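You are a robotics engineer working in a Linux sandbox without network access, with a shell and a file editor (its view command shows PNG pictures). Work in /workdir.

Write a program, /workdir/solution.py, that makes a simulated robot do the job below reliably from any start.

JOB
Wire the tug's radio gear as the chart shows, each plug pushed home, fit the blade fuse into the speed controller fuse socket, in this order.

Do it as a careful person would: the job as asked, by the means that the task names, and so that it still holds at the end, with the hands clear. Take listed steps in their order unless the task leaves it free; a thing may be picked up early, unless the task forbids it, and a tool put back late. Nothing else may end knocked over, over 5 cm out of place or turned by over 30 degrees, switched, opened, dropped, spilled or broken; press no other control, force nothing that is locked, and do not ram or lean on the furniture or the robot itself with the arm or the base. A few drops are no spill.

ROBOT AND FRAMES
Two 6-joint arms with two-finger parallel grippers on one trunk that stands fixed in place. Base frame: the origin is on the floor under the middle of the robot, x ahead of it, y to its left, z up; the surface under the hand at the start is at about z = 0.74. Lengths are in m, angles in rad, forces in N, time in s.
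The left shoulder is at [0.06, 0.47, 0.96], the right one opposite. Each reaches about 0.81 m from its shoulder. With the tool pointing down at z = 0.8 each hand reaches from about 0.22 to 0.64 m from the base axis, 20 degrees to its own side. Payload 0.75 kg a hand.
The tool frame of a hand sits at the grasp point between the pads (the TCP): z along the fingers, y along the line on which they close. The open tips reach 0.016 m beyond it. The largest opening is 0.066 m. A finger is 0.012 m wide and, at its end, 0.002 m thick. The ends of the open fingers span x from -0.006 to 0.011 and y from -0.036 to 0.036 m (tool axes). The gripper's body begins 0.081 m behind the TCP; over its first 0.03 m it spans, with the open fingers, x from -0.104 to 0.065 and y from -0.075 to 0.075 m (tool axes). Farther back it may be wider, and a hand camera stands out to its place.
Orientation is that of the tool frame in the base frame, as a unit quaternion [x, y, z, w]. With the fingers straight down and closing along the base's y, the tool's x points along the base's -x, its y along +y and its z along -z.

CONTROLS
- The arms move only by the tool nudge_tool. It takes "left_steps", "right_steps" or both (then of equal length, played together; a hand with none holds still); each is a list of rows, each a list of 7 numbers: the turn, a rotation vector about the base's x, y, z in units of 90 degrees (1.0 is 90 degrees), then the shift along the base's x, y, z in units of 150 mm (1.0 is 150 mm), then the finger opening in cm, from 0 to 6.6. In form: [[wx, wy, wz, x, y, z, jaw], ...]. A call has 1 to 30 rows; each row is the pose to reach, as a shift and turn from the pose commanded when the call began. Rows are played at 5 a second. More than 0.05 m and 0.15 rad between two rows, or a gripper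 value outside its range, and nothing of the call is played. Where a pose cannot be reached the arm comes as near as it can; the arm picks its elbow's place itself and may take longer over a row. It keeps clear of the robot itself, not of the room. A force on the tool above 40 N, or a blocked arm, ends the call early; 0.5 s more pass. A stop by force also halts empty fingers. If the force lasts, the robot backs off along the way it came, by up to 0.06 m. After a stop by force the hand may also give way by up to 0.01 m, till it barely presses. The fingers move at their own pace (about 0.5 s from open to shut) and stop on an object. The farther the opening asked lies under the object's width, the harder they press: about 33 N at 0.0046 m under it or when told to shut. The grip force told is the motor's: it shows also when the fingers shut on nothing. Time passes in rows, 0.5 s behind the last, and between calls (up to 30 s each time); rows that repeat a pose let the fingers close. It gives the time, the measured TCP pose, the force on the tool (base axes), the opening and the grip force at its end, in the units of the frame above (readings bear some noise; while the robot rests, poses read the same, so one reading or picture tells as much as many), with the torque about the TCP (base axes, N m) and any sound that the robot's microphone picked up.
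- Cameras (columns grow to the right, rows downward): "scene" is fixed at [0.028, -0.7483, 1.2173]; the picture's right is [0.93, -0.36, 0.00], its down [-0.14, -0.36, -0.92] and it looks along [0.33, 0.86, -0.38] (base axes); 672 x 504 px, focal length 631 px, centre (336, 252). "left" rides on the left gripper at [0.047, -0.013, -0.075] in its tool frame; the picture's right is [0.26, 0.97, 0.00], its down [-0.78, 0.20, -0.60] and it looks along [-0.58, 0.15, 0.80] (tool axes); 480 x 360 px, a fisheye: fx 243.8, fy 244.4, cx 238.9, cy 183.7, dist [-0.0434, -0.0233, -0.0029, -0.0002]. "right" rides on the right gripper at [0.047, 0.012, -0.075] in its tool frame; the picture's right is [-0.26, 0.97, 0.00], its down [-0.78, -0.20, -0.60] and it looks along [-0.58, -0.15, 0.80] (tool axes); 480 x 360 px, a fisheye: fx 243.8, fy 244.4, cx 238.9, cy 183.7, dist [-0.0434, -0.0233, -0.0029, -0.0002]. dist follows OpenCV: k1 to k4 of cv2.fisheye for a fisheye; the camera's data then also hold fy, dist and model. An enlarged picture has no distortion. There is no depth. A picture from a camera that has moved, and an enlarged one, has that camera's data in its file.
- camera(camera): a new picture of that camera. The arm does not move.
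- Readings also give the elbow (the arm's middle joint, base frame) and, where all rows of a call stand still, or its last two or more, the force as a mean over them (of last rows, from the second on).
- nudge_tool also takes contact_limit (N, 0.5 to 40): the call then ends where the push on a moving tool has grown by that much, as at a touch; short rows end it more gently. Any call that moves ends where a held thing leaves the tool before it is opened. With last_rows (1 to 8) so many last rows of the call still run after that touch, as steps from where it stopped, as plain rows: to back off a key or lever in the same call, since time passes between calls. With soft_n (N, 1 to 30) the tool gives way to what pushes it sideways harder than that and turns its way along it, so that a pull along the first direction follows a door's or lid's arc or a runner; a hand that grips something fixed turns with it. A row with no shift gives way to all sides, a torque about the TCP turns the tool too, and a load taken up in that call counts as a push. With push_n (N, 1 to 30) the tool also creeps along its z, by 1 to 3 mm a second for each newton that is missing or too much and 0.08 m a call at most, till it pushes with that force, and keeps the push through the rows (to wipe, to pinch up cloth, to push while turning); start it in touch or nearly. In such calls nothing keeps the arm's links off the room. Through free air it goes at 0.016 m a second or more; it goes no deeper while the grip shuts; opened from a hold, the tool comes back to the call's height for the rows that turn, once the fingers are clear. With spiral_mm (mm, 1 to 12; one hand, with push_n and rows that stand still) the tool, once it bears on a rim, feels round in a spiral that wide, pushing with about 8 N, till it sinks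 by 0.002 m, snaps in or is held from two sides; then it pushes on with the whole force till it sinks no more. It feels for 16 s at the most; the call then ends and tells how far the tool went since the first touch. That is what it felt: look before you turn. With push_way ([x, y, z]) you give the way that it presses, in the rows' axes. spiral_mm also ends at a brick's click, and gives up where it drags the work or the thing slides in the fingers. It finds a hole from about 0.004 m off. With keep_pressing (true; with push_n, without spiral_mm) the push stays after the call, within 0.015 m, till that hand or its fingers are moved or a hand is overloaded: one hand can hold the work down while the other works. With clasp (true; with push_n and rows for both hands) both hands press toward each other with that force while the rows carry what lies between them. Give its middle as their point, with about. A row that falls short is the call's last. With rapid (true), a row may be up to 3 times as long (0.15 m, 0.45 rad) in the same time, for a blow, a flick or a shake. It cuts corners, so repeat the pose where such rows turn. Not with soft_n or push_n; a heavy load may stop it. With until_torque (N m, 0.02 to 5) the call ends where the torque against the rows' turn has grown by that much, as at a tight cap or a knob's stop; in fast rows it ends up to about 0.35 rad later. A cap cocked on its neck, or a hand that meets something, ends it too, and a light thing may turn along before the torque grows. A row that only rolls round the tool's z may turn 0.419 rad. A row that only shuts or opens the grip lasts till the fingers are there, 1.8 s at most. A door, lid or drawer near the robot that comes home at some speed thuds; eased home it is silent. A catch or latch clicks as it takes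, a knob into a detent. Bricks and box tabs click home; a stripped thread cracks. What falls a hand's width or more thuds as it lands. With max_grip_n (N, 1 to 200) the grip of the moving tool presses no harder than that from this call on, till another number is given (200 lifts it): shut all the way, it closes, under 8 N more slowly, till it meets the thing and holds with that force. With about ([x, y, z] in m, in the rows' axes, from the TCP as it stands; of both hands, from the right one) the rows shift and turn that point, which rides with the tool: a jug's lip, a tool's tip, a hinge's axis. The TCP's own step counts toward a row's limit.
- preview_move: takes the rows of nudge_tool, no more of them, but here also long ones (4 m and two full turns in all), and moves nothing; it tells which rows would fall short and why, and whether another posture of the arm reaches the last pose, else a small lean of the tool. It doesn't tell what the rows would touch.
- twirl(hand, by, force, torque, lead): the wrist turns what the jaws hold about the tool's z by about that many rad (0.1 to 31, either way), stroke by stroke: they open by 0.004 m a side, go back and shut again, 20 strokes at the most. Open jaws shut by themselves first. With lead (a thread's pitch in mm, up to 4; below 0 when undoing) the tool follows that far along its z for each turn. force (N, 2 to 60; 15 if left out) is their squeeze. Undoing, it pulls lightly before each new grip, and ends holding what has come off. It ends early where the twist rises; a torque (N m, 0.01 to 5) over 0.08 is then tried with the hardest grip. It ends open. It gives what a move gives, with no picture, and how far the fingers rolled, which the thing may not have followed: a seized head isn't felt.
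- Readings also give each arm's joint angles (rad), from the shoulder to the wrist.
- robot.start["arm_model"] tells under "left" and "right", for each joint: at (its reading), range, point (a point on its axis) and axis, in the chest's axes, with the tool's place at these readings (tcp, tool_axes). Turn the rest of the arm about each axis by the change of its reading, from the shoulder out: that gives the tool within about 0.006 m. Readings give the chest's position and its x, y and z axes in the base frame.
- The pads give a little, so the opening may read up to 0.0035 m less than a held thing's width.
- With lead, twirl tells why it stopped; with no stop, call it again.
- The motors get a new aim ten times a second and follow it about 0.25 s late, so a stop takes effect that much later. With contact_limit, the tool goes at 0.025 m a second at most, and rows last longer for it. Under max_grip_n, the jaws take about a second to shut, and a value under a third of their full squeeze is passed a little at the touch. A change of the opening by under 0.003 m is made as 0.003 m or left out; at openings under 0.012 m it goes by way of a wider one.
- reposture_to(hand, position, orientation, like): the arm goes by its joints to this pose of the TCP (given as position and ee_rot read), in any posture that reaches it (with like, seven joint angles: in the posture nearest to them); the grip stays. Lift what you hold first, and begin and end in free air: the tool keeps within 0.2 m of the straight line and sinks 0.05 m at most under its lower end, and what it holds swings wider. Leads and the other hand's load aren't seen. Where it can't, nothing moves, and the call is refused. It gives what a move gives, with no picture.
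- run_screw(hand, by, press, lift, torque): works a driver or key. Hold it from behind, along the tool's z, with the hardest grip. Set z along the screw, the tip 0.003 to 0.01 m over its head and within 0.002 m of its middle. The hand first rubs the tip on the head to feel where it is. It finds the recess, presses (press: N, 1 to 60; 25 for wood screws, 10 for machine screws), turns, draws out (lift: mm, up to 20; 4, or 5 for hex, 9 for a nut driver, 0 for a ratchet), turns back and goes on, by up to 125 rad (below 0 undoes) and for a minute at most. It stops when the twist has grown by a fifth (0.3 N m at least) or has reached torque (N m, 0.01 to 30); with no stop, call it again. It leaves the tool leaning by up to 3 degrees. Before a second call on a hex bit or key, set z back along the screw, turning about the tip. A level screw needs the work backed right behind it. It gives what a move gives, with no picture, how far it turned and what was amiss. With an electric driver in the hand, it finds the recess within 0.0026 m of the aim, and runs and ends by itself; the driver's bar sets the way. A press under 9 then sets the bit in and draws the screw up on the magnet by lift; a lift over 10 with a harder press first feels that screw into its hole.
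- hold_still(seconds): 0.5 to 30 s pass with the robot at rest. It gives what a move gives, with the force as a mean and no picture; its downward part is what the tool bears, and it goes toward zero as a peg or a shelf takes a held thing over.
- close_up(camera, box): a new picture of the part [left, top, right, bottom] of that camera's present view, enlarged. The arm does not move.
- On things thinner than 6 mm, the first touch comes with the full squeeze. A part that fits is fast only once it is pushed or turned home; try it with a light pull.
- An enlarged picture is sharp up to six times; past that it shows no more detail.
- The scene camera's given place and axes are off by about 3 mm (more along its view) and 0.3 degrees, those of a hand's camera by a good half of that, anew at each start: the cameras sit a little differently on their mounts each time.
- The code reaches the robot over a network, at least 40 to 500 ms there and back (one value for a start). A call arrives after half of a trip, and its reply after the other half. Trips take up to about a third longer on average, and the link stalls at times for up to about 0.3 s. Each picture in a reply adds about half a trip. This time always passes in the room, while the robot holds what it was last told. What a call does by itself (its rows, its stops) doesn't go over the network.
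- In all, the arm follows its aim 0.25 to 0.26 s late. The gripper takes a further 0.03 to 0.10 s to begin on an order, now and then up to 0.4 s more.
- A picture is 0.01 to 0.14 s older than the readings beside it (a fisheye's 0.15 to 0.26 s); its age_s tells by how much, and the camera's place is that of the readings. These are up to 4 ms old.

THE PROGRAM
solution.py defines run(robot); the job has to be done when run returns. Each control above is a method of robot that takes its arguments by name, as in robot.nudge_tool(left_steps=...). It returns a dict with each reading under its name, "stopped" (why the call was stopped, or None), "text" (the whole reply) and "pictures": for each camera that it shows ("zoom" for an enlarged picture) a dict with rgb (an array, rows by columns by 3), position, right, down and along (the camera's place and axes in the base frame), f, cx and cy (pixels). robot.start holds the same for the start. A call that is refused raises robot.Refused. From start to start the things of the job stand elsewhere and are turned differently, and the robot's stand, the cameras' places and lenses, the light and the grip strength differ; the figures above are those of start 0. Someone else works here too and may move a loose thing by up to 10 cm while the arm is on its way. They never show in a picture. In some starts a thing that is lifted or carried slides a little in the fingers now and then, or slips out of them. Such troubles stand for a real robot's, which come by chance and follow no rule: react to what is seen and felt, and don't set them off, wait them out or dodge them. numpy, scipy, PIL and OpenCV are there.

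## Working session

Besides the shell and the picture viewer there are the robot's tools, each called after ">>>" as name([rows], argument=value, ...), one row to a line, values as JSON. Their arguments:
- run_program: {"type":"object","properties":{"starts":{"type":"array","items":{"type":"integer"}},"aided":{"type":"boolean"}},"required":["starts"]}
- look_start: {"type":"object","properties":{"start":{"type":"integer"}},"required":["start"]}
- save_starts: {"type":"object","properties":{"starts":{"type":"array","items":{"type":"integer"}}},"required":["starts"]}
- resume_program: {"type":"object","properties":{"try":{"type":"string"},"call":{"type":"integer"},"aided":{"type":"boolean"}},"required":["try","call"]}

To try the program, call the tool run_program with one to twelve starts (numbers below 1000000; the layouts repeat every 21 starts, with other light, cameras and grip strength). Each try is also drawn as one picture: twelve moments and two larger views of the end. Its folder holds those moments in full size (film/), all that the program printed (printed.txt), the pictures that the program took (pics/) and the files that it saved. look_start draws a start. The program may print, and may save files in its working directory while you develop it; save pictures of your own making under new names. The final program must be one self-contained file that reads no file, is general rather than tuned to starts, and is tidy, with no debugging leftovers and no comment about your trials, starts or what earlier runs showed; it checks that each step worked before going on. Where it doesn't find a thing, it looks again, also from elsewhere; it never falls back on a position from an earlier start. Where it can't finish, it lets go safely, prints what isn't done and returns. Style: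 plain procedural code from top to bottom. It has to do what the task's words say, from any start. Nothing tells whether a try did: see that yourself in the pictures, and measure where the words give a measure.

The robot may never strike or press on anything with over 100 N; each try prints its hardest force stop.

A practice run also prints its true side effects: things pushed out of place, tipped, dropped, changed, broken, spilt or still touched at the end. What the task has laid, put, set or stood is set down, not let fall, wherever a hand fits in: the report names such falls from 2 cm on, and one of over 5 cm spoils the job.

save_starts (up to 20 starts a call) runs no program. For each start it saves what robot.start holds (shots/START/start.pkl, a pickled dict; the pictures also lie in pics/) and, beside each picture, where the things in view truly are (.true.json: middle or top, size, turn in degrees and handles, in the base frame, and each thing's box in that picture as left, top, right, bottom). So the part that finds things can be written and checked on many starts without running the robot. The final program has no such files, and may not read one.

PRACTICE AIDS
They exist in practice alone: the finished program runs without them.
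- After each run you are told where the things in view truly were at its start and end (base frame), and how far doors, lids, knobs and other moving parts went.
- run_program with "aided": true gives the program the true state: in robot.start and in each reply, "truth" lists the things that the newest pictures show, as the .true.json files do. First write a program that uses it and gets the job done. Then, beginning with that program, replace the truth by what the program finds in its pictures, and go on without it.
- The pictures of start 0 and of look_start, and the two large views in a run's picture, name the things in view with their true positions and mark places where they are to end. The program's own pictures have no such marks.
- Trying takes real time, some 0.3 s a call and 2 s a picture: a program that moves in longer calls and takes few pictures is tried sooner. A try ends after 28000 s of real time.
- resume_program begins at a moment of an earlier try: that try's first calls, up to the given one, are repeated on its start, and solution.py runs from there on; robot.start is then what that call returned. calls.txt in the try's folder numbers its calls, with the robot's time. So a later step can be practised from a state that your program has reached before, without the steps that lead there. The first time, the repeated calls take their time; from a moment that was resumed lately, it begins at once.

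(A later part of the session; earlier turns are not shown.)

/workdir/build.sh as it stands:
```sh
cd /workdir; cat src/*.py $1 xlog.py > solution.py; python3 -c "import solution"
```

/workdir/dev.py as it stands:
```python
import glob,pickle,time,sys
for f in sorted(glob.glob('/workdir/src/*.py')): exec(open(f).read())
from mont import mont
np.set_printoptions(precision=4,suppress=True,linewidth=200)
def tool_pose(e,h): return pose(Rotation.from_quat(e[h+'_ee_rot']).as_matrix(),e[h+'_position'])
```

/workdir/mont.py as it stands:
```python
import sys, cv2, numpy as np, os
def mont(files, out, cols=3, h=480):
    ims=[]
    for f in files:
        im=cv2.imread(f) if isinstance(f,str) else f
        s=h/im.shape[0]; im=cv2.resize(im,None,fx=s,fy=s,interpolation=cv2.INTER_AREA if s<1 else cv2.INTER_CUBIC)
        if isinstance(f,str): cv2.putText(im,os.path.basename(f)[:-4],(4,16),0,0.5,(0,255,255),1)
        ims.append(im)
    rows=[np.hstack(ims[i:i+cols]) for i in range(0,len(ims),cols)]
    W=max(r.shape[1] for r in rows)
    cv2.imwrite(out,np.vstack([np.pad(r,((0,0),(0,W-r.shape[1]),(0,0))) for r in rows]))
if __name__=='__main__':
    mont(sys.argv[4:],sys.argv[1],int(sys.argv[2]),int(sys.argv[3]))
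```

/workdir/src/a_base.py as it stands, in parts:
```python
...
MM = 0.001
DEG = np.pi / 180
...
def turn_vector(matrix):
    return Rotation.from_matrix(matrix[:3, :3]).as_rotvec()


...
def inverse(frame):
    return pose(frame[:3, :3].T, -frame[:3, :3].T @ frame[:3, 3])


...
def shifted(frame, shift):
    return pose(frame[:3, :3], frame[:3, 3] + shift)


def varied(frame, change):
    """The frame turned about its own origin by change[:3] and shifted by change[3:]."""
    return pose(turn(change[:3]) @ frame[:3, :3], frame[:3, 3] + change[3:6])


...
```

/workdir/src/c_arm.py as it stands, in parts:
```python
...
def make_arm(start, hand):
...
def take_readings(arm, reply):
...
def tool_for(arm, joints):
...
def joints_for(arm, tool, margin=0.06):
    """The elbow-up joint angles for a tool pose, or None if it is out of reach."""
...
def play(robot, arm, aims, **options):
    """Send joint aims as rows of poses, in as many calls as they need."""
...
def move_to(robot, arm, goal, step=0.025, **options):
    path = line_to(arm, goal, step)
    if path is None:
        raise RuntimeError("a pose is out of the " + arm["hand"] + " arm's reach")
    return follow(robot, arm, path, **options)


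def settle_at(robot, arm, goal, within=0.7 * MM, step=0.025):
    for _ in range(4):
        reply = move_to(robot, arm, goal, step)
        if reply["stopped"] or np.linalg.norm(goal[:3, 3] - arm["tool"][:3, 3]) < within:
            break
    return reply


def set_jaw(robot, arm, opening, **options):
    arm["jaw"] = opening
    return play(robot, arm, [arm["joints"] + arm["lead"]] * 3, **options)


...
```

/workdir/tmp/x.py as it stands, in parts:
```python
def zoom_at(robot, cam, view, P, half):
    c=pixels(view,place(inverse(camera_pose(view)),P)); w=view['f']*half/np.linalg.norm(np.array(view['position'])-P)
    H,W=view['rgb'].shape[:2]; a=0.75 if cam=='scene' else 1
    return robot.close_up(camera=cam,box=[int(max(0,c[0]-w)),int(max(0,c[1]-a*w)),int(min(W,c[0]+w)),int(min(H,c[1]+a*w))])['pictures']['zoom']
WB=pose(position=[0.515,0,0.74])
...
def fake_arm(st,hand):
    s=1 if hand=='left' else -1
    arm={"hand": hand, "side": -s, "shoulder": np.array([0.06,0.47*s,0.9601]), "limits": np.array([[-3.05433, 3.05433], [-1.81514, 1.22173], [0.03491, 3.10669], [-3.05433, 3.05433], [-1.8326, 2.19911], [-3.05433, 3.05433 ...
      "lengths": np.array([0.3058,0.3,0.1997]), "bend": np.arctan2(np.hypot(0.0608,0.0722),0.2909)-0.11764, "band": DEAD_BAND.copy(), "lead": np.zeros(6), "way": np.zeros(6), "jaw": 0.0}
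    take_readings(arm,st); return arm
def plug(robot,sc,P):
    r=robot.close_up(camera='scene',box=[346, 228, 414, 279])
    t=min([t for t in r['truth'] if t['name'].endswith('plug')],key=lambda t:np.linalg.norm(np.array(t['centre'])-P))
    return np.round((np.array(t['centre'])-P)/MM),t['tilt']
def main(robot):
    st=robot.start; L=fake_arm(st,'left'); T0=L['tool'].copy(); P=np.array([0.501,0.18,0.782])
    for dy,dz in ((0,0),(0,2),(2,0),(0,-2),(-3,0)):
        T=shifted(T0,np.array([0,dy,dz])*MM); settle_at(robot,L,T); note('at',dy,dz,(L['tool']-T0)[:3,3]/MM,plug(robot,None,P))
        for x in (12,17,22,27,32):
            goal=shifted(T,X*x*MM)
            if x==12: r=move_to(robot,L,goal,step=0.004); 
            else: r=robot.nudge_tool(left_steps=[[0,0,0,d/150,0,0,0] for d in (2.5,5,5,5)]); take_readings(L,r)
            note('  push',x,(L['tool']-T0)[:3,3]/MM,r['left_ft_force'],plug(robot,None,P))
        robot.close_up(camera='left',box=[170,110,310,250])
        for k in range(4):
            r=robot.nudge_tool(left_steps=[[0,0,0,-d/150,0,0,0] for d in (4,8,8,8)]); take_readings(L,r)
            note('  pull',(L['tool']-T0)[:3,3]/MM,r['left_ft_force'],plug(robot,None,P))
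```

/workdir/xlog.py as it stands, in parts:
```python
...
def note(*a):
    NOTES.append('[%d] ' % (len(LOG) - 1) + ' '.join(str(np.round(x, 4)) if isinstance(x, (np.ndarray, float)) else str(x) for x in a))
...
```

View /workdir/tmp/m.png

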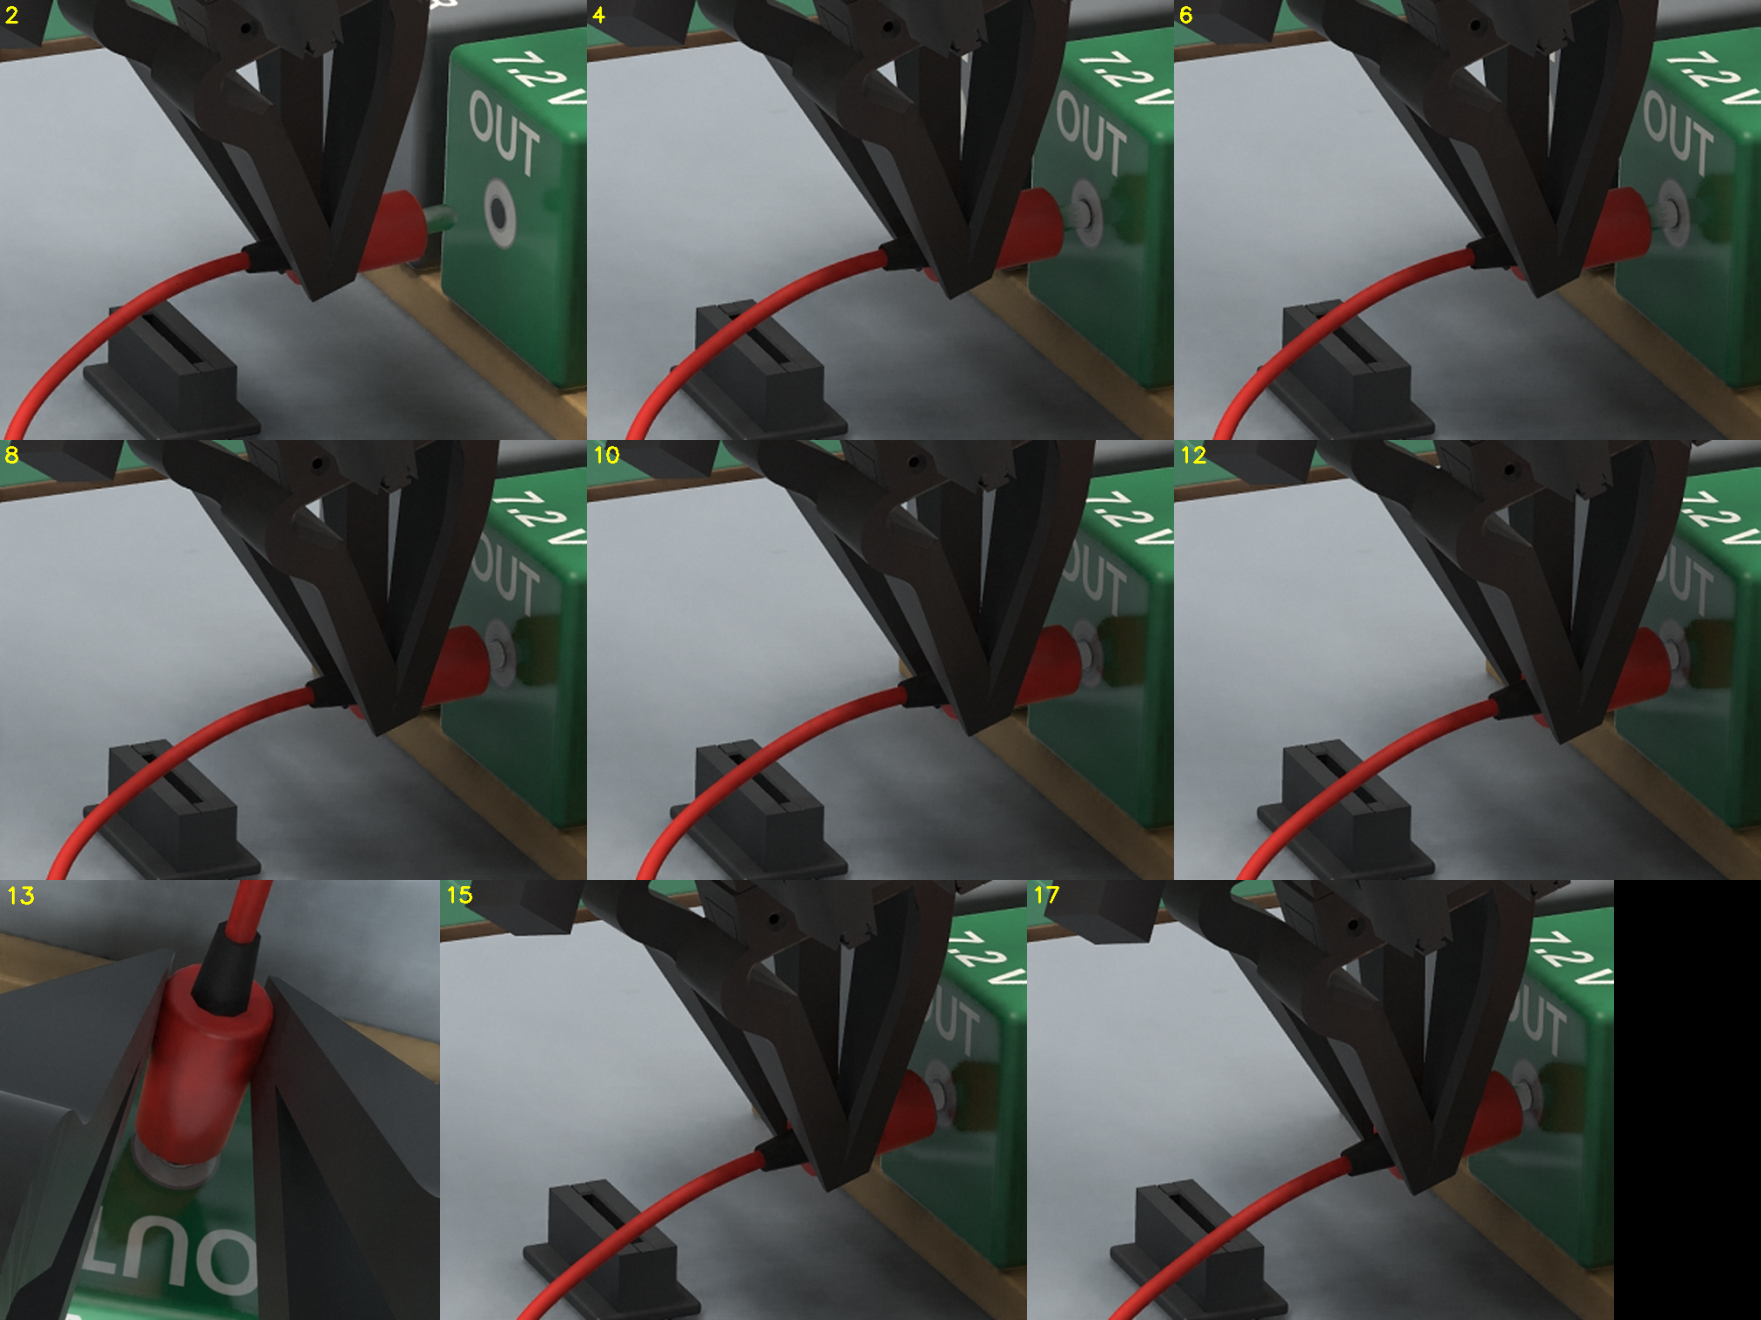

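```bash
cd /workdir && cat >> dev.py <<'E'
def jac(a,q):
    T=tool_for(a,q); J=np.zeros((6,6))
    for i in range(6):
        U=tool_for(a,q+1e-5*np.eye(6)[i]); J[:,i]=np.r_[U[:3,3]-T[:3,3],turn_vector(U@inverse(T))]/1e-5
    return J
def load(d): return pickle.load(open(glob.glob('/workdir/runs/%s*/log.pkl'%d)[0],'rb'))
E
cat > tmp/t.py <<'E'
from dev import *
A=load('007'); B=load('009')
a=make_arm(A[0],'left'); cmd0=a['tool'].copy()
def data(L,off):
    cmd=varied(cmd0,off); out=[]
    for e in L:
        if e['name']=='nudge_tool' and 'left_steps' in e['kw']:
            r=np.array(e['kw']['left_steps'][-1]); cmd=varied(cmd,np.r_[r[:3]*np.pi/2,r[3:6]*0.15])
            take_readings(a,e); q=a['joints']; aim=joints_for(a,cmd,-1)
            out.append((q,aim-q,np.r_[e['left_ft_force'],e['left_torque']]))
    return out
off=np.r_[turn_vector(np.diag([-1.,1,-1])@cmd0[:3,:3].T),0,0,0]; print(off)
D=data(A[1:30]+B[1:],off)
for q,d,w in D[-75:-40]: print(np.round(d*1e3,1),w,np.round(jac(a,q).T@w,2))
d=np.array([x[1] for x in D[19:]]); W=np.array([x[2] for x in D[19:]]); J=jac(a,D[25][0])
M=np.linalg.lstsq(np.c_[d,np.ones(len(d))],W,rcond=None)[0]; print('res',(np.c_[d,np.ones(len(d))]@M-W).std(0))
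print('J^T M'); print(np.round(J.T@M[:6].T,1)); print(np.round(M.T,1)); print(J)
E
./py tmp/t.py
```

```text
[-0.008 -0.006 -0.002  0.     0.     0.   ]
[ -3.8  -9.5  -7.9   7.  -12.8  -5.4] [ 2.2  -1.7  -1.9  -0.06 -0.13 -0.08] [ 0.28  0.1  -0.9  -0.05 -0.79 -0.04]
[ -3.2  -4.5 -11.3   7.  -11.1  -2. ] [ 1.3  -0.6  -0.8   0.2   0.16  0.01] [-0.04  0.3  -0.17 -0.1  -0.06 -0.02]
[ -3.8   8.2  -8.1   6.9 -25.2 -12. ] [-7.8   4.3   8.   -0.17 -0.32 -0.01] [-0.08 -1.77  1.86  0.1   1.79  0.07]
[ -3.7   8.2  -8.    7.8 -20.9  -8.3] [-2.8   0.9   5.1   0.13  0.05  0.03] [ 0.17 -1.35  0.4   0.03  0.94  0.03]
[ -3.   -4.6  -4.6   7.8 -14.9  -2.3] [ 2.5  -1.3  -1.4   0.06  0.01 -0.05] [ 0.05  0.19 -0.73 -0.14 -0.57 -0.04]
[  3.7  -9.7 -16.2  -5.    3.4   5.3] [ 0.5  -0.2  -3.9  -0.2  -0.22 -0.07] [ 0.    1.45  0.5   0.04 -0.29 -0.  ]
[  1.9   1.6 -19.5  -2.6   3.7   1.1] [-3.4   3.6  -1.1  -0.13 -0.17 -0.09] [-0.29  1.13  2.01  0.1   0.75 -0.04]
[  1.5  -1.4 -17.6  -3.4  -3.2   3.7] [-0.7   0.1   0.4   0.15  0.13  0.12] [0.04 0.11 0.32 0.12 0.29 0.06]
[  0.5  -3.1 -17.1   0.1   1.5  -3.7] [ 0.    0.5  -3.9  -0.24 -0.13 -0.08] [-0.11  1.64  0.9   0.12 -0.1   0.01]
[  0.1  -2.2 -21.   -7.   -1.9   8.6] [-3.6   3.2  -0.7   0.1  -0.02  0.02] [-0.3   1.23  2.07  0.1   1.01 -0.01]
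[  1.4  -2.9 -13.6  -1.    4.    0.6] [ 1.6   0.8  -0.6  -0.24 -0.13 -0.06] [-0.74 -0.07 -0.35 -0.15 -0.29  0.03]
[  1.4  -3.8 -19.1  -0.3   3.9   2.6] [ 0.8  -0.8  -1.3  -0.11 -0.06 -0.06] [ 0.16  0.34 -0.19  0.02 -0.32 -0.02]
[  2.1  -2.7 -15.8  -2.7   2.7  -1.1] [ 2.6  -3.3  -1.5   0.09  0.01  0.01] [ 0.61  0.12 -1.07 -0.01 -0.7  -0.02]
[  1.8  -2.9 -15.9  -2.5   2.8  -1.6] [ 1.6  -1.9  -0.5   0.1   0.    0.03] [ 0.3  -0.1  -0.72 -0.05 -0.38 -0.  ]
[  0.4  -5.7 -12.6  -5.9  -4.8   0.5] [ 2.1  -3.   -0.6   0.18  0.29  0.14] [ 0.53  0.04 -0.81  0.16 -0.36  0.06]
[ -5.4   4.5 -32.2  -0.8   2.8  -7. ] [-13.7    7.9   -0.5   -0.17  -0.07  -0.1 ] [ 0.69  2.76  5.79  0.79  2.64 -0.04]
[ -8.7   6.1 -34.4  -2.5  -2.2 -12.5] [-20.4   12.3    0.6   -0.12  -0.17  -0.07] [ 0.7   3.51  8.36  1.01  4.08 -0.02]
[-13.    9.7 -38.9 -10.6 -10.4 -12.3] [-27.9   13.5    5.1   -0.11  -0.28  -0.04] [2.32 2.23 9.4  1.44 4.99 0.01]
[-18.6  11.2 -46.5 -12.2 -15.  -21. ] [-34.3   17.2    6.4   -0.13  -0.2    0.03] [ 2.52  2.91 11.76  1.84  6.39  0.08]
[ -8.1  -7.6 -18.9 -15.1 -13.8  -9.5] [-2.   -3.7   3.8   0.21  0.28  0.28] [ 1.89 -1.75 -1.01  0.54 -0.07  0.19]
[ -0.5 -18.2  -6.1   1.    0.3  -4.7] [12.6  -9.7  -2.9   0.06  0.25  0.13] [ 0.4  -1.05 -4.86 -0.24 -2.67  0.09]
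[  4.4 -19.8  -6.   -1.1   1.    5.4] [ 9.4  -6.2  -5.9  -0.13 -0.19 -0.18] [ 0.1   0.81 -2.8  -0.39 -2.14 -0.12]
[  3.7 -27.5  -7.4  -3.3  -3.2   3.8] [11.7  -9.4  -6.1   0.2   0.26  0.15] [ 0.39  0.68 -3.76 -0.18 -2.32  0.07]
[  0.8  -8.7 -16.8  -5.    3.8   8.3] [-1.9   0.4  -3.2  -0.16 -0.19 -0.12] [ 0.51  1.64  1.3   0.2   0.11 -0.05]
[  0.8   4.9 -21.5   0.9   0.6  -2.5] [-5.5   5.6  -0.6  -0.19 -0.14 -0.07] [-0.67  1.34  2.86  0.17  1.29  0.  ]
[  1.2  -3.6 -15.   -8.3   1.7  10.2] [ 4.1  -3.6  -0.8   0.04  0.12  0.04] [ 0.26 -0.41 -1.72 -0.06 -0.9   0.02]
[  2.1  -4.3 -20.8  -8.   -0.5   8.3] [-0.6   1.   -1.4   0.04  0.1   0.12] [-0.36  0.99  0.91  0.14  0.39  0.1 ]
[ -0.8  -5.5 -19.2  -8.6  -3.7   2.3] [ 0.4  -1.6   0.3   0.23  0.16  0.14] [ 0.42 -0.11 -0.31  0.1  -0.01  0.05]
[ -6.9   5.2 -34.2 -12.3  -1.4   3.9] [-16.9   10.4    0.9   -0.14  -0.13  -0.07] [ 0.56  2.63  6.84  0.83  3.36 -0.02]
[-13.3   7.5 -37.6 -19.9 -10.5  -0.1] [-26.2   13.     3.1   -0.13  -0.27  -0.02] [2.13 2.89 9.34 1.42 4.74 0.03]
[-18.2   3.9 -43.3 -21.4 -10.8  -1.1] [-29.5   13.8    3.    -0.11  -0.27  -0.03] [ 2.77  3.57 10.52  1.67  5.3   0.02]
[-21.1  -1.4 -45.4 -25.8 -13.8   0.4] [-32.5   14.7    0.7   -0.09  -0.28  -0.05] [ 3.26  5.39 12.25  1.94  5.92 -0.01]
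[ -9.6 -19.9 -15.9 -28.1 -15.5  15.2] [-1.2  -7.3  -2.7   0.21  0.24  0.19] [ 3.3   1.07 -0.28  0.92 -0.58  0.11]
[  0.4 -28.   -8.3  -8.3  -2.1  13.8] [ 11.7  -10.7   -4.7    0.18   0.21   0.14] [ 1.07 -0.1  -4.3  -0.09 -2.61  0.07]
[  7.8 -27.8  -5.6 -11.   -3.6  15.6] [12.2  -9.5  -4.7   0.17  0.19  0.15] [ 0.38 -0.07 -4.25 -0.24 -2.49  0.08]
res [1.9963 1.7345 0.8044 0.085  0.1067 0.0608]
J^T M
[[-114.2  -22.8   26.9  -75.5   20.6  -27.6]
 [ -43.   -56.6 -209.4  187.8 -132.5  142.5]
 [-101.5   62.4 -387.6  261.8 -279.   175.7]
 [ -33.5   -1.5  -28.5   -2.1  -18.5    3.7]
 [ -28.6   56.7 -179.9   95.5 -134.3   59.9]
 [   3.7   -0.2    3.6   -9.8    2.3   -7. ]]
[[ 392.  -257.9  808.7 -418.4  613.8 -277.2   11.1]
 [ -18.5  229.  -624.1  501.6 -472.5  278.7   -8.8]
 [  14.4  219.    92.3 -218.5   21.8 -183.9    1.1]
 [  12.3   -1.7    8.8  -23.1    5.7  -11.9    0.1]
 [  15.2   -3.    13.7  -28.6   12.9  -16.9    0.1]
 [   8.6   -1.     7.2  -19.1    4.8  -12.     0.1]]
[[-0.2898 -0.1354 -0.2875 -0.1011 -0.1172  0.    ]
 [-0.4302  0.1096  0.2328 -0.0815  0.1589  0.    ]
 [ 0.     -0.5167 -0.2817 -0.0364 -0.03    0.    ]
 [ 0.      0.6294  0.6294 -0.6217  0.7498 -0.3057]
 [-0.      0.7771  0.7771  0.5035  0.6039 -0.0459]
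 [-1.     -0.     -0.      0.5999  0.2702  0.951 ]]
```

```bash
cd /workdir && cat > tmp/t.py <<'E'
from dev import *
A=load('007'); B=load('009')
a=make_arm(A[0],'left'); cmd0=a['tool'].copy()
def data(L,off):
    cmd=varied(cmd0,off); out=[]
    for e in L:
        if e['name']=='nudge_tool' and 'left_steps' in e['kw']:
            r=np.array(e['kw']['left_steps'][-1]); cmd=varied(cmd,np.r_[r[:3]*np.pi/2,r[3:6]*0.15])
            take_readings(a,e); q=a['joints']; aim=joints_for(a,cmd,-1)
            out.append((q,aim-q,np.r_[e['left_ft_force'],e['left_torque']]))
    return out
off=np.r_[turn_vector(np.diag([-1.,1,-1])@cmd0[:3,:3].T),0,0,0]; print(off)
D=data(A[1:30]+B[1:],off)[19:]
for name,f in (('full',lambda J:np.linalg.inv(J.T)[:3]),('pinv',lambda J:np.linalg.pinv(J[:3].T)),('three',lambda J:np.c_[np.linalg.inv(J[:3,:3].T),np.zeros((3,3))])):
    M=np.vstack([np.c_[-f(jac(a,q))*d,np.eye(3)] for q,d,w in D]); y=np.concatenate([w[:3] for q,d,w in D])
    k=np.linalg.lstsq(M,y,rcond=None)[0]; print(name,k,(M@k-y).reshape(-1,3).std(0))
M=np.vstack([np.c_[-np.linalg.inv(jac(a,q).T)[3:]*d,np.eye(3)] for q,d,w in D]); y=np.concatenate([w[3:] for q,d,w in D])
k=np.linalg.lstsq(M,y,rcond=None)[0]; print('torque',k,(M@k-y).reshape(-1,3).std(0),y.reshape(-1,3).std(0))
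E
./py tmp/t.py
```

```text
[-0.008 -0.006 -0.002  0.     0.     0.   ]
full [224.3159 106.7442 206.3535 133.3683 -56.0125 -62.6602  11.5009 -10.762    0.9608] [2.3616 2.1122 1.2745]
pinv [ 5.1457e+01  3.4791e+01  5.1581e+02  2.3553e+02  2.6831e+01 -7.7237e+11  1.7186e+01 -1.1671e+01 -6.1073e+00] [2.7911 2.5751 2.0498]
three [ 95.1892  12.0356 337.3066   0.       0.       0.      16.0014 -12.0686  -8.415 ] [2.8026 2.7438 2.819 ]
torque [16.6389 13.7436 12.8273  1.7644  7.3291 -1.1746  0.0993  0.1215  0.0522] [0.1009 0.1176 0.0779] [0.1493 0.2042 0.1035]
```

```bash
cd /workdir && python3 - <<'E'
s=open('x3.py').read()
open('xres.py','w').write(s[:s.index('def main')])
E
cat > x3.py <<'E'
def main(robot):
    st=robot.start; L=fake_arm(st,'left'); T0=L['tool'].copy(); P=np.array([0.501,0.18,0.782])
    def rep(tag,r): take_readings(L,r); note(tag,(L['tool']-T0)[:3,3]/MM,np.round(turn_vector(L['tool']@inverse(T0))/DEG,1),r['left_ft_force'],plug(robot,None,P))
    rep('in',move_to(robot,L,shifted(T0,X*0.011),step=0.004))
    for f in (10,20,30):
        rep('push %d'%f,robot.nudge_tool(left_steps=[[0]*7]*8,push_n=f,push_way=[1,0,0],soft_n=2))
    robot.close_up(camera='left',box=[170,110,310,250])
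    for k in range(3):
        rep('pull',robot.nudge_tool(left_steps=[[0,0,0,-d/150,0,0,0] for d in (3,6,6,6)]))
E
cat > mk <<'E'
#!/bin/bash
cd /workdir; cat xcommon.py "$@" > tmp/x.py; ./build.sh tmp/x.py
E
cat > last <<'E'
#!/bin/bash
cd /workdir; for d in $(ls -d runs/* | tail -${1:-1}); do echo $d; cat $d/notes.txt; done
E
chmod +x mk last; ./mk xres.py x3.py
```

```text
(no output)
```

>>> resume_program(try="007_start0", call=29, aided=true)

```text
start 0: the program ran to its end; ended at 65 s after 15 calls; force stops 1, the hardest at 40 N; side effects: rg red lead a is still touched; picture: runs/010_start0/film.png
truly, at the start (base frame, m): red lead middle [0.445, 0.166, 0.743]; red plug middle [0.407, 0.292, 0.747], turned 14.0 degrees; red plug middle [0.483, 0.04, 0.747], turned -3.0 degrees; yellow lead middle [0.265, 0.017, 0.743]; yellow plug middle [0.269, 0.199, 0.747], turned -8.0 degrees; yellow plug middle [0.261, -0.164, 0.747], turned -5.0 degrees; blue lead middle [0.448, -0.134, 0.743]; blue plug middle [0.421, 0.013, 0.746], turned -169.0 degrees; blue plug middle [0.474, -0.28, 0.746], turned 10.0 degrees; green lead middle [0.304, -0.076, 0.743]; green plug middle [0.282, 0.101, 0.746], turned 7.0 degrees; green plug middle [0.327, -0.254, 0.746], turned -172.0 degrees; blade fuse middle [0.345, 0.21, 0.744], turned 31.0 degrees; propeller nozzle middle [0.315, -0.41, 0.758], turned -90.0 degrees; new propeller middle [0.455, -0.4, 0.757], turned -90.0 degrees
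truly, at the end (base frame, m): red lead middle [0.419, 0.12, 0.747]; red plug middle [0.477, 0.181, 0.768], turned 138.0 degrees; red plug middle [0.482, 0.025, 0.748], turned 57.0 degrees; yellow lead middle [0.265, 0.017, 0.743]; yellow plug middle [0.269, 0.199, 0.747], turned -8.0 degrees; yellow plug middle [0.261, -0.164, 0.747], turned -5.0 degrees; blue lead middle [0.448, -0.134, 0.743]; blue plug middle [0.421, 0.013, 0.746], turned -169.0 degrees; blue plug middle [0.474, -0.28, 0.746], turned 10.0 degrees; green lead middle [0.304, -0.076, 0.743]; green plug middle [0.282, 0.101, 0.746], turned 7.0 degrees; green plug middle [0.327, -0.254, 0.746], turned -172.0 degrees; blade fuse middle [0.345, 0.21, 0.744], turned 31.0 degrees; speed controller fuse socket middle [0.555, 0.035, 0.802], turned 90.0 degrees; wiring chart middle [0.754, 0.063, 0.873], turned -87.0 degrees; propeller nozzle middle [0.315, -0.41, 0.758], turned -90.0 degrees
```

```bash
cd /workdir && ./last
```

```text
runs/010_start0
[2] in [ 9.5  1.3 -1.8] [0.5 0.3 0.1] [-5.0, 4.0, -0.8] (array([-10.,   1.,  -2.]), 93)
[4] push 10 [15.2 -1.2 -0.8] [0.3 1.  0.2] [-23.7, 14.1, 3.8] (array([-5., -1., -1.]), 92)
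[6] push 20 [16.5 -1.9 -3.2] [0.6 2.  0.1] [-30.5, 12.0, 5.4] (array([-5., -1., -3.]), 97)
[7]    <7> stopped in row 2 (left hand): the force on the tool passed its limit at 40 N (the readings are from after the stop); the commanded pose is now the measured one ['stops so far: 1, the hardest at 40 N', 'stopped in row 2 (left hand): the force on the tool passed its limit at 40 N (the readings are from after the stop); the commanded pose is now the measured one']
[8] push 30 [17.7 -1.4 -5.5] [0.7 2.5 0.5] [7.4, -6.1, 2.5] (array([-4., -1., -4.]), 102)
[10]    <10> None ['stops so far: 1, the hardest at 40 N']
[11] pull [17.1 -0.8 -5.8] [0.4 1.8 0.2] [16.5, -10.7, -2.5] (array([-5., -1., -4.]), 102)
[12]    <12> None ['stops so far: 1, the hardest at 40 N']
[13] pull [  6.4   0.  -10.8] [0.9 2.4 0.2] [9.0, -7.9, -3.5] (array([-16.,   0.,  -9.]), 102)
[14]    <14> None ['stops so far: 1, the hardest at 40 N']
[15] pull [ -1.7   0.8 -14.9] [1.3 3.1 0.3] [12.2, -8.6, -5.2] (array([-24.,   1., -14.]), 102)
real 28 s
```

```bash
cd /workdir && ls shots/0 shots/0/pics start0/pics pics | head -40; python3 -c "
import json
d=json.load(open('shots/0/pics/000_scene.true.json'))
for t in (d if isinstance(d,list) else d.get('things',d)): print(str(t)[:260])"; cat runs/010_start0/printed.txt
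```

```text
pics:

shots/0:
pics
start.pkl

shots/0/pics:
000_left.json
000_left.png
000_left.true.json
000_right.json
000_right.png
000_right.true.json
000_scene.json
000_scene.png
000_scene.true.json

start0/pics:
000_left.json
000_left.png
000_right.json
000_right.png
000_scene.json
000_scene.png
{'name': 'red lead', 'centre': [0.445, 0.166, 0.743], 'corners': [[0.413, 0.271, 0.747], [0.477, 0.06, 0.747], [0.477, 0.06, 0.747], [0.413, 0.271, 0.747]], 'top_z': 0.747, 'box': [333, 259, 414, 302]}
{'name': 'red plug', 'centre': [0.407, 0.292, 0.747], 'size': [0.015, 0.015, 0.048], 'yaw': 14.0, 'tilt': 90, 'foot_top_z': [0.74, 0.755], 'box': [318, 250, 335, 262]}
{'name': 'red plug', 'centre': [0.483, 0.04, 0.747], 'size': [0.015, 0.015, 0.048], 'yaw': -3.0, 'tilt': 90, 'foot_top_z': [0.74, 0.755], 'box': [413, 300, 436, 314]}
{'name': 'yellow lead', 'centre': [0.265, 0.017, 0.743], 'corners': [[0.269, 0.177, 0.747], [0.262, -0.143, 0.747], [0.262, -0.143, 0.747], [0.269, 0.177, 0.747]], 'top_z': 0.747, 'box': [272, 292, 337, 399]}
{'name': 'yellow plug', 'centre': [0.269, 0.199, 0.747], 'size': [0.015, 0.015, 0.048], 'yaw': -8.0, 'tilt': 90, 'foot_top_z': [0.74, 0.755], 'box': [269, 281, 275, 294]}
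{'name': 'yellow plug', 'centre': [0.261, -0.164, 0.747], 'size': [0.015, 0.015, 0.048], 'yaw': -5.0, 'tilt': 90, 'foot_top_z': [0.74, 0.755], 'box': [334, 398, 353, 423]}
{'name': 'blue lead', 'centre': [0.448, -0.134, 0.743], 'corners': [[0.425, -0.011, 0.746], [0.47, -0.257, 0.746], [0.47, -0.257, 0.746], [0.425, -0.011, 0.746]], 'top_z': 0.746, 'box': [407, 328, 533, 417]}
{'name': 'blue plug', 'centre': [0.421, 0.013, 0.746], 'size': [0.013, 0.013, 0.052], 'yaw': -169.0, 'tilt': 90, 'foot_top_z': [0.739, 0.754], 'box': [387, 314, 409, 331]}
{'name': 'blue plug', 'centre': [0.474, -0.28, 0.746], 'size': [0.013, 0.013, 0.052], 'yaw': 10.0, 'tilt': 90, 'foot_top_z': [0.739, 0.754], 'box': [532, 414, 569, 441]}
{'name': 'green lead', 'centre': [0.304, -0.076, 0.743], 'corners': [[0.285, 0.077, 0.746], [0.324, -0.23, 0.746], [0.324, -0.23, 0.746], [0.285, 0.077, 0.746]], 'top_z': 0.746, 'box': [300, 318, 414, 431]}
{'name': 'green plug', 'centre': [0.282, 0.101, 0.746], 'size': [0.013, 0.013, 0.052], 'yaw': 7.0, 'tilt': 90, 'foot_top_z': [0.739, 0.754], 'box': [286, 305, 302, 320]}
{'name': 'green plug', 'centre': [0.327, -0.254, 0.746], 'size': [0.013, 0.013, 0.052], 'yaw': -172.0, 'tilt': 90, 'foot_top_z': [0.739, 0.754], 'box': [412, 429, 442, 459]}
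{'name': 'blade fuse', 'centre': [0.345, 0.21, 0.744], 'size': [0.029, 0.009, 0.033], 'yaw': 31.0, 'tilt': 90, 'foot_top_z': [0.74, 0.749], 'box': [298, 274, 321, 287]}
{'name': 'propeller nozzle', 'centre': [0.315, -0.41, 0.758], 'size': [0.108, 0.058, 0.037], 'yaw': -90.0, 'tilt': 0, 'foot_top_z': [0.74, 0.777], 'box': [462, 486, 491, 504]}
{'name': 'new propeller', 'centre': [0.455, -0.4, 0.757], 'size': [0.037, 0.037, 0.026], 'yaw': -90.0, 'tilt': 0, 'foot_top_z': [0.744, 0.77], 'box': [591, 481, 638, 504]}
```

View /workdir/runs/010_start0/film.png

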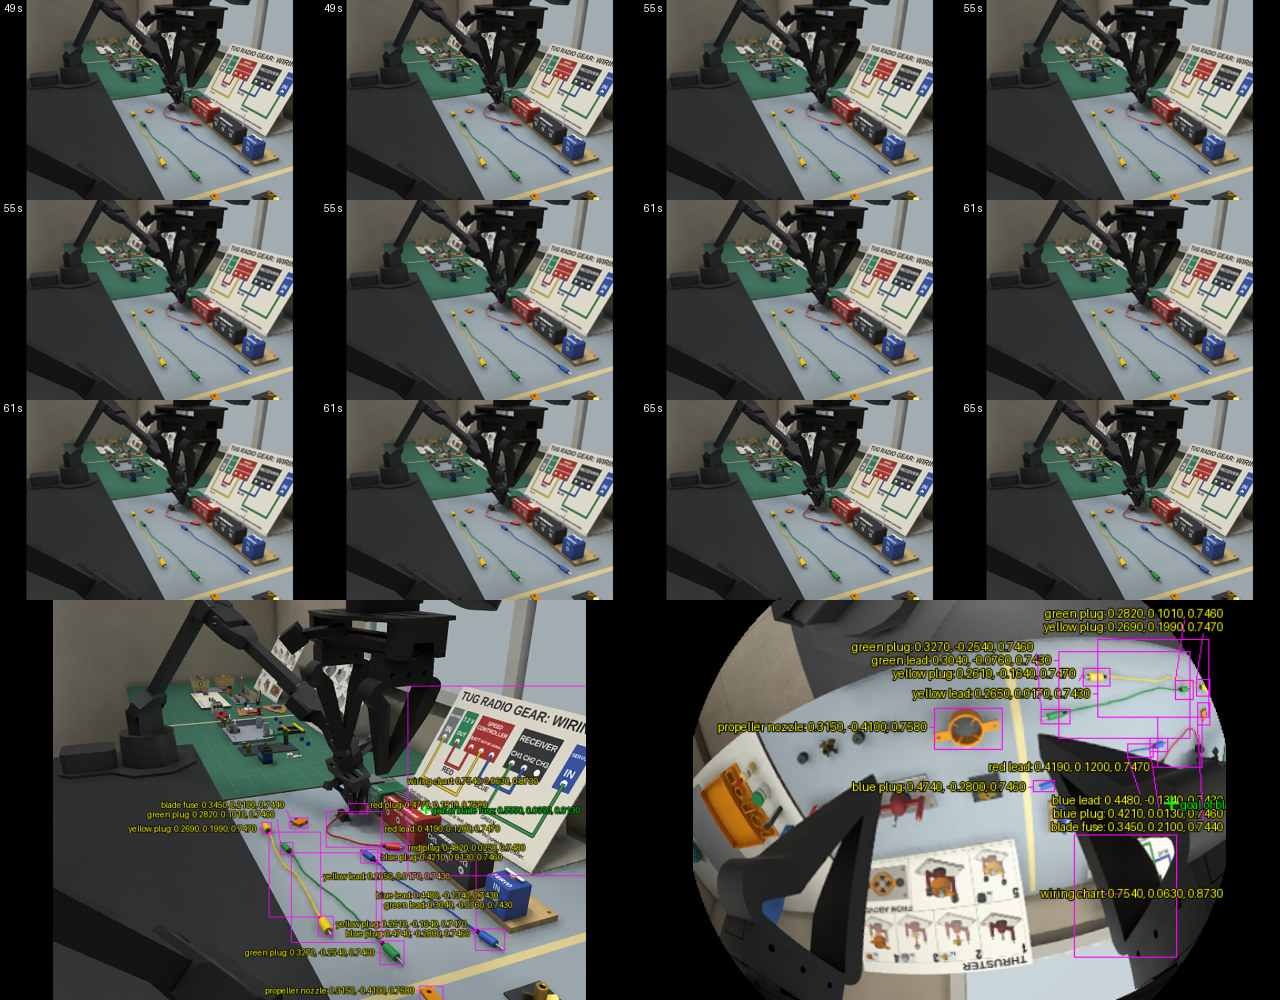

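```bash
cd /workdir && cat >> xres.py <<'E'
def jac(a,q):
    T=tool_for(a,q); J=np.zeros((6,6))
    for i in range(6):
        U=tool_for(a,q+1e-5*np.eye(6)[i]); J[:,i]=np.r_[U[:3,3]-T[:3,3],turn_vector(U@inverse(T))]/1e-5
    return J
def aim_at(robot,L,aims,**kw):
    a0=L['joints']+L['lead']; r=play(robot,L,aims,**kw); L['lead']=np.zeros(6) if r['stopped'] else aims[-1]-L['joints']; return r
E
cat > x3.py <<'E'
def main(robot):
    st=robot.start; L=fake_arm(st,'left'); T0=L['tool'].copy(); P=np.array([0.501,0.18,0.782])
    def rep(tag,r): take_readings(L,r); note(tag,(L['tool']-T0)[:3,3]/MM,np.round(turn_vector(L['tool']@inverse(T0))/DEG,1),r['left_ft_force'],r['left_torque'],plug(robot,None,P),np.round(L['lead']*1e3))
    rep('in',settle_at(robot,L,shifted(T0,X*0.009),step=0.004))
    rep('in',move_to(robot,L,shifted(T0,X*0.015),step=0.002))
    q=joints_for(L,shifted(T0,X*0.016)); K=np.array([135,135,135,200,200,100.]); g=jac(L,q)[0]; note(g)
    for f in (5,10,15,20,25,30,35,40):
        a=q+g*f/K; r=aim_at(robot,L,[a-g*2.5/K,a,a,a]); rep('push %d'%f,r)
        if r['stopped']: break
    robot.close_up(camera='left',box=[170,110,310,250])
    rep('ease',aim_at(robot,L,[L['joints']+0.5*L['lead']]+[L['joints']]*3))
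    rep('open',set_jaw(robot,L,0.03))
    rep('up',move_to(robot,L,shifted(L['tool'],[-0.02,0,0.05])))
    robot.close_up(camera='scene',box=[376, 248, 404, 269])
E
./mk xres.py x3.py
```

```text
(no output)
```

>>> resume_program(try="007_start0", call=29, aided=true)

```text
start 0: the program ran to its end; ended at 75 s after 23 calls; force stops 1, the hardest at 40 N; side effects: none; picture: runs/011_start0/film.png
truly, at the start (base frame, m): red lead middle [0.445, 0.166, 0.743]; red plug middle [0.407, 0.292, 0.747], turned 14.0 degrees; red plug middle [0.483, 0.04, 0.747], turned -3.0 degrees; yellow lead middle [0.265, 0.017, 0.743]; yellow plug middle [0.269, 0.199, 0.747], turned -8.0 degrees; yellow plug middle [0.261, -0.164, 0.747], turned -5.0 degrees; blue lead middle [0.448, -0.134, 0.743]; blue plug middle [0.421, 0.013, 0.746], turned -169.0 degrees; blue plug middle [0.474, -0.28, 0.746], turned 10.0 degrees; green lead middle [0.304, -0.076, 0.743]; green plug middle [0.282, 0.101, 0.746], turned 7.0 degrees; green plug middle [0.327, -0.254, 0.746], turned -172.0 degrees; blade fuse middle [0.345, 0.21, 0.744], turned 31.0 degrees; propeller nozzle middle [0.315, -0.41, 0.758], turned -90.0 degrees; new propeller middle [0.455, -0.4, 0.757], turned -90.0 degrees
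truly, at the end (base frame, m): red lead middle [0.429, 0.122, 0.754]; red plug middle [0.495, 0.18, 0.78], turned 112.0 degrees; red plug middle [0.481, 0.024, 0.748], turned 56.0 degrees; yellow lead middle [0.265, 0.017, 0.743]; yellow plug middle [0.269, 0.199, 0.747], turned -8.0 degrees; yellow plug middle [0.261, -0.164, 0.747], turned -5.0 degrees; blue lead middle [0.448, -0.134, 0.743]; blue plug middle [0.421, 0.013, 0.746], turned -169.0 degrees; blue plug middle [0.474, -0.28, 0.746], turned 10.0 degrees; green lead middle [0.304, -0.076, 0.743]; green plug middle [0.282, 0.101, 0.746], turned 7.0 degrees; green plug middle [0.327, -0.254, 0.746], turned -172.0 degrees; blade fuse middle [0.345, 0.21, 0.744], turned 31.0 degrees; speed controller fuse socket middle [0.555, 0.035, 0.802], turned 90.0 degrees; wiring chart middle [0.754, 0.063, 0.873], turned -87.0 degrees; propeller nozzle middle [0.315, -0.41, 0.758], turned -90.0 degrees
```

```bash
cd /workdir && ./last
```

```text
runs/011_start0
[5] in [ 9.5  1.5 -1.2] [-0.1 -0.1 -0.2] [8.3, -6.4, -1.0] [0.17, 0.22, 0.07] (array([-10.,   1.,  -1.]), 93) [0. 0. 0. 0. 0. 0.]
[7] in [10.7  0.  -0.2] [ 0.4  0.5 -0.2] [-8.5, 7.4, -2.2] [-0.13, -0.13, -0.11] (array([-9.,  0., -1.]), 92) [0. 0. 0. 0. 0. 0.]
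[7] [-0.2881 -0.1318 -0.2878 -0.0989 -0.113   0.    ]
[9] push 5 [14.5 -1.2  2.3] [-0.5  0.2  0.9] [-23.2, 11.7, 0.2] [-0.2, 0.12, -0.03] (array([-5., -1.,  1.]), 87) [-13.   1. -11. -12.  -8. -10.]
[11] push 10 [15.  -1.4  2.8] [-0.6  0.5  0.9] [-30.8, 13.6, -0.7] [-0.14, -0.05, -0.1] (array([-5., -1.,  2.]), 86) [-21.  -5. -17. -24. -15.  -3.]
[13] push 15 [15.9 -2.   3.5] [-0.8  0.4  1.3] [-35.7, 13.2, 0.3] [0.01, 0.13, -0.01] (array([-5., -1.,  2.]), 84) [-31. -11. -22. -29. -21.  -5.]
[14]    <14> stopped in row 2 (left hand): the force on the tool passed its limit at 40 N (the readings are from after the stop); the commanded pose is now the measured one ['stops so far: 1, the hardest at 40 N', 'stopped in row 2 (left hand): the force on the tool passed its limit at 40 N (the readings are from after the stop); the commanded pose is now the measured one']
[15] push 20 [16.1 -1.6  3.9] [-1.   0.4  1.7] [0.5, 0.2, 3.9] [0.01, -0.1, 0.05] (array([-5., -1.,  2.]), 84) [0. 0. 0. 0. 0. 0.]
[17]    <17> None ['stops so far: 1, the hardest at 40 N']
[18] ease [16.  -1.5  3.9] [-1.   0.4  1.7] [0.5, -0.5, 2.5] [0.23, 0.12, 0.16] (array([-5., -1.,  2.]), 84) [ 0.  0. -1.  0.  0. -0.]
[19]    <19> None ['stops so far: 1, the hardest at 40 N']
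[20] open [16.5 -2.5  3.7] [-1.2  0.3  1.4] [4.5, -2.8, 0.5] [0.24, 0.14, 0.08] (array([-6.,  0., -2.]), 94) [ 0.  0. -1.  0.  0. -0.]
[21]    <21> None ['stops so far: 1, the hardest at 40 N']
[22] up [-3.9 -1.7 52.3] [-0.7  0.4  1.5] [-1.4, 0.2, -0.8] [-0.04, -0.02, -0.03] (array([-6.,  0., -2.]), 94) [0. 0. 0. 0. 0. 0.]
real 45 s
```

```bash
cd /workdir && cat > tmp/t.py <<'E'
from dev import *
L=load('011')
ims=[]
for n in (13,16,20,22,23):
    im=L[n]['pictures']['zoom']['rgb'][:,:,::-1].copy(); cv2.putText(im,str(n),(5,25),0,0.8,(0,255,255),2); ims.append(im)
mont(ims,'tmp/m.png',3,480)
E
./py tmp/t.py
```

```text
(no output)
```

View /workdir/tmp/m.png

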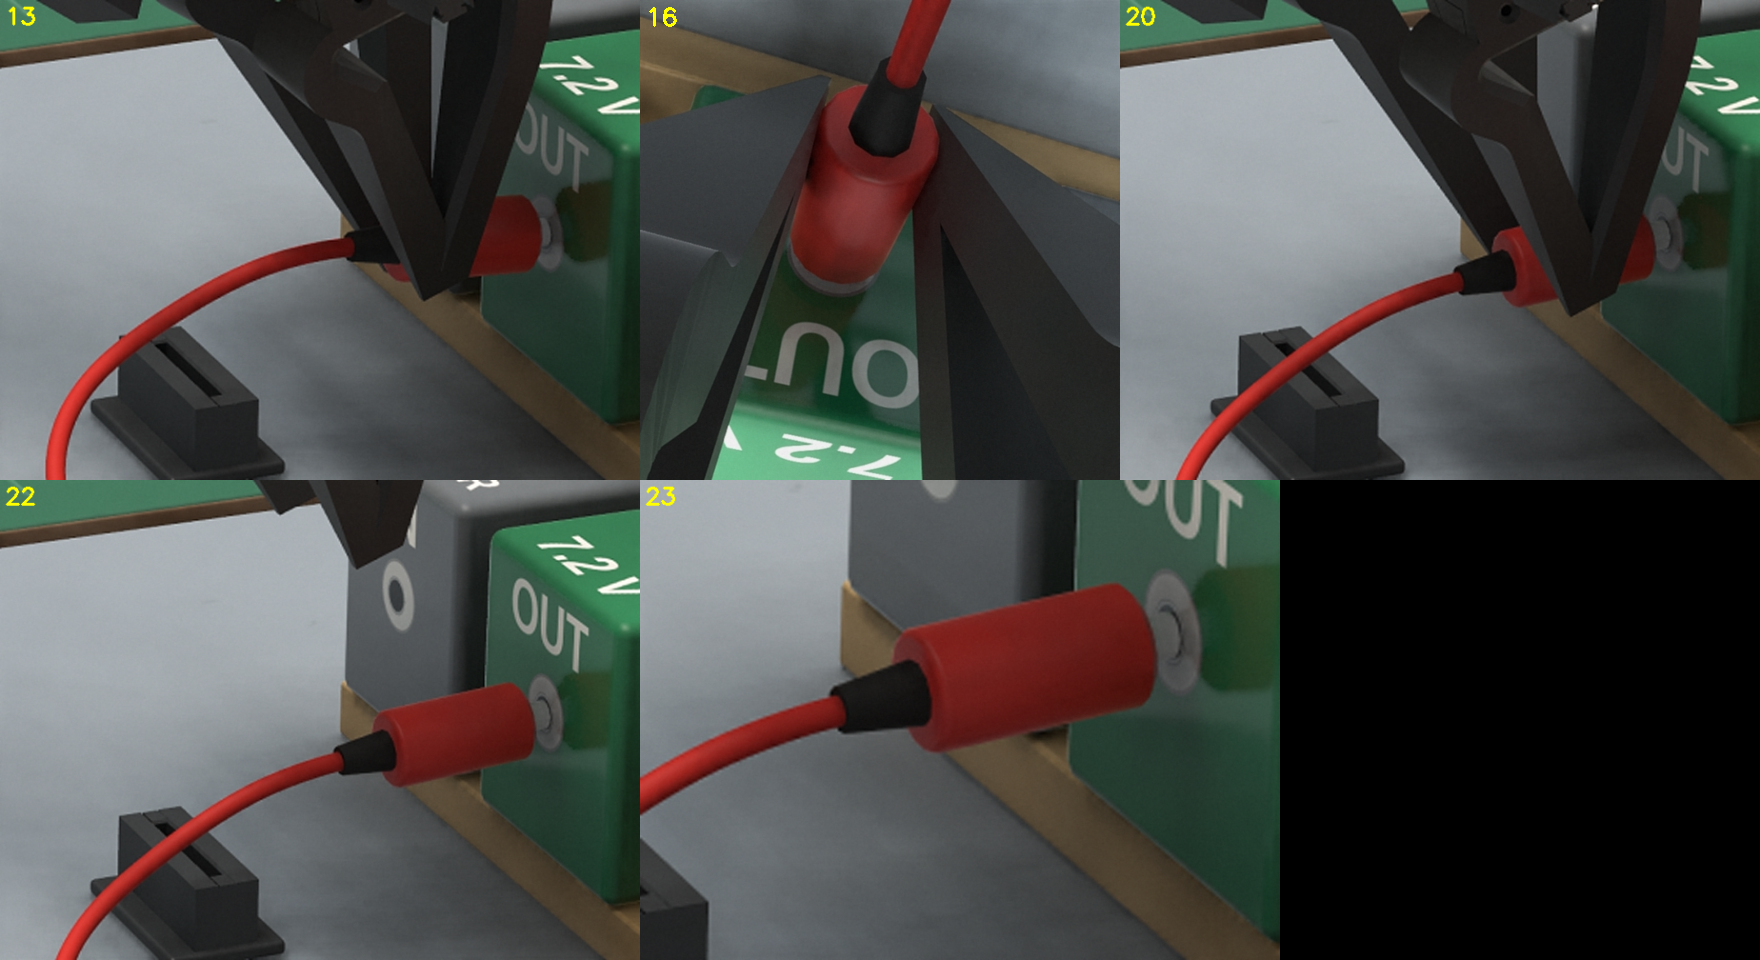

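```bash
cd /workdir && cat > x3.py <<'E'
def main(robot):
    st=robot.start; L=fake_arm(st,'left'); T0=L['tool'].copy(); P=np.array([0.501,0.18,0.782])
    def rep(tag,r): take_readings(L,r); note(tag,(L['tool']-T0)[:3,3]/MM,np.round(turn_vector(L['tool']@inverse(T0))/DEG,1),r['left_ft_force'],r['left_torque'],plug(robot,None,P),np.round(L['lead']*1e3))
    rep('in',move_to(robot,L,shifted(T0,X*0.015-Z*0.0003),step=0.003))
    q=L['joints'].copy(); K=np.array([150,150,150,200,200,100.]); g=jac(L,q)[0]; note(g)
    for f in (5,10,15,20,25,30,35,40,45):
        a=q+g*np.r_[f,min(f,30),min(f,30),f,f,f]/K; r=aim_at(robot,L,[a-g*2.5/K,a,a,a]); rep('push %d'%f,r)
        if r['stopped']: break
    robot.close_up(camera='left',box=[170,110,310,250])
    rep('ease',aim_at(robot,L,[L['joints']+0.5*L['lead']]+[L['joints']]*3))
    rep('open',set_jaw(robot,L,0.03))
    rep('up',move_to(robot,L,shifted(L['tool'],[-0.02,0,0.05])))
    robot.close_up(camera='scene',box=[376, 248, 404, 269])
E
./mk xres.py x3.py
```

```text
(no output)
```

>>> resume_program(try="007_start0", call=29, aided=true)

```text
start 0: the program ran to its end; ended at 71 s after 22 calls; force stops 1, the hardest at 40 N; side effects: none; picture: runs/012_start0/film.png
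truly, at the start (base frame, m): red lead middle [0.445, 0.166, 0.743]; red plug middle [0.407, 0.292, 0.747], turned 14.0 degrees; red plug middle [0.483, 0.04, 0.747], turned -3.0 degrees; yellow lead middle [0.265, 0.017, 0.743]; yellow plug middle [0.269, 0.199, 0.747], turned -8.0 degrees; yellow plug middle [0.261, -0.164, 0.747], turned -5.0 degrees; blue lead middle [0.448, -0.134, 0.743]; blue plug middle [0.421, 0.013, 0.746], turned -169.0 degrees; blue plug middle [0.474, -0.28, 0.746], turned 10.0 degrees; green lead middle [0.304, -0.076, 0.743]; green plug middle [0.282, 0.101, 0.746], turned 7.0 degrees; green plug middle [0.327, -0.254, 0.746], turned -172.0 degrees; blade fuse middle [0.345, 0.21, 0.744], turned 31.0 degrees; propeller nozzle middle [0.315, -0.41, 0.758], turned -90.0 degrees; new propeller middle [0.455, -0.4, 0.757], turned -90.0 degrees
truly, at the end (base frame, m): red lead middle [0.431, 0.122, 0.76]; red plug middle [0.5, 0.18, 0.783], turned 76.0 degrees; red plug middle [0.48, 0.023, 0.748], turned 56.0 degrees; yellow lead middle [0.265, 0.017, 0.743]; yellow plug middle [0.269, 0.199, 0.747], turned -8.0 degrees; yellow plug middle [0.261, -0.164, 0.747], turned -5.0 degrees; blue lead middle [0.448, -0.134, 0.743]; blue plug middle [0.421, 0.013, 0.746], turned -169.0 degrees; blue plug middle [0.474, -0.28, 0.746], turned 10.0 degrees; green lead middle [0.304, -0.076, 0.743]; green plug middle [0.282, 0.101, 0.746], turned 7.0 degrees; green plug middle [0.327, -0.254, 0.746], turned -172.0 degrees; blade fuse middle [0.345, 0.21, 0.744], turned 31.0 degrees; speed controller fuse socket middle [0.555, 0.035, 0.802], turned 90.0 degrees; wiring chart middle [0.754, 0.063, 0.873], turned -87.0 degrees; propeller nozzle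 middle [0.315, -0.41, 0.758], turned -90.0 degrees
```

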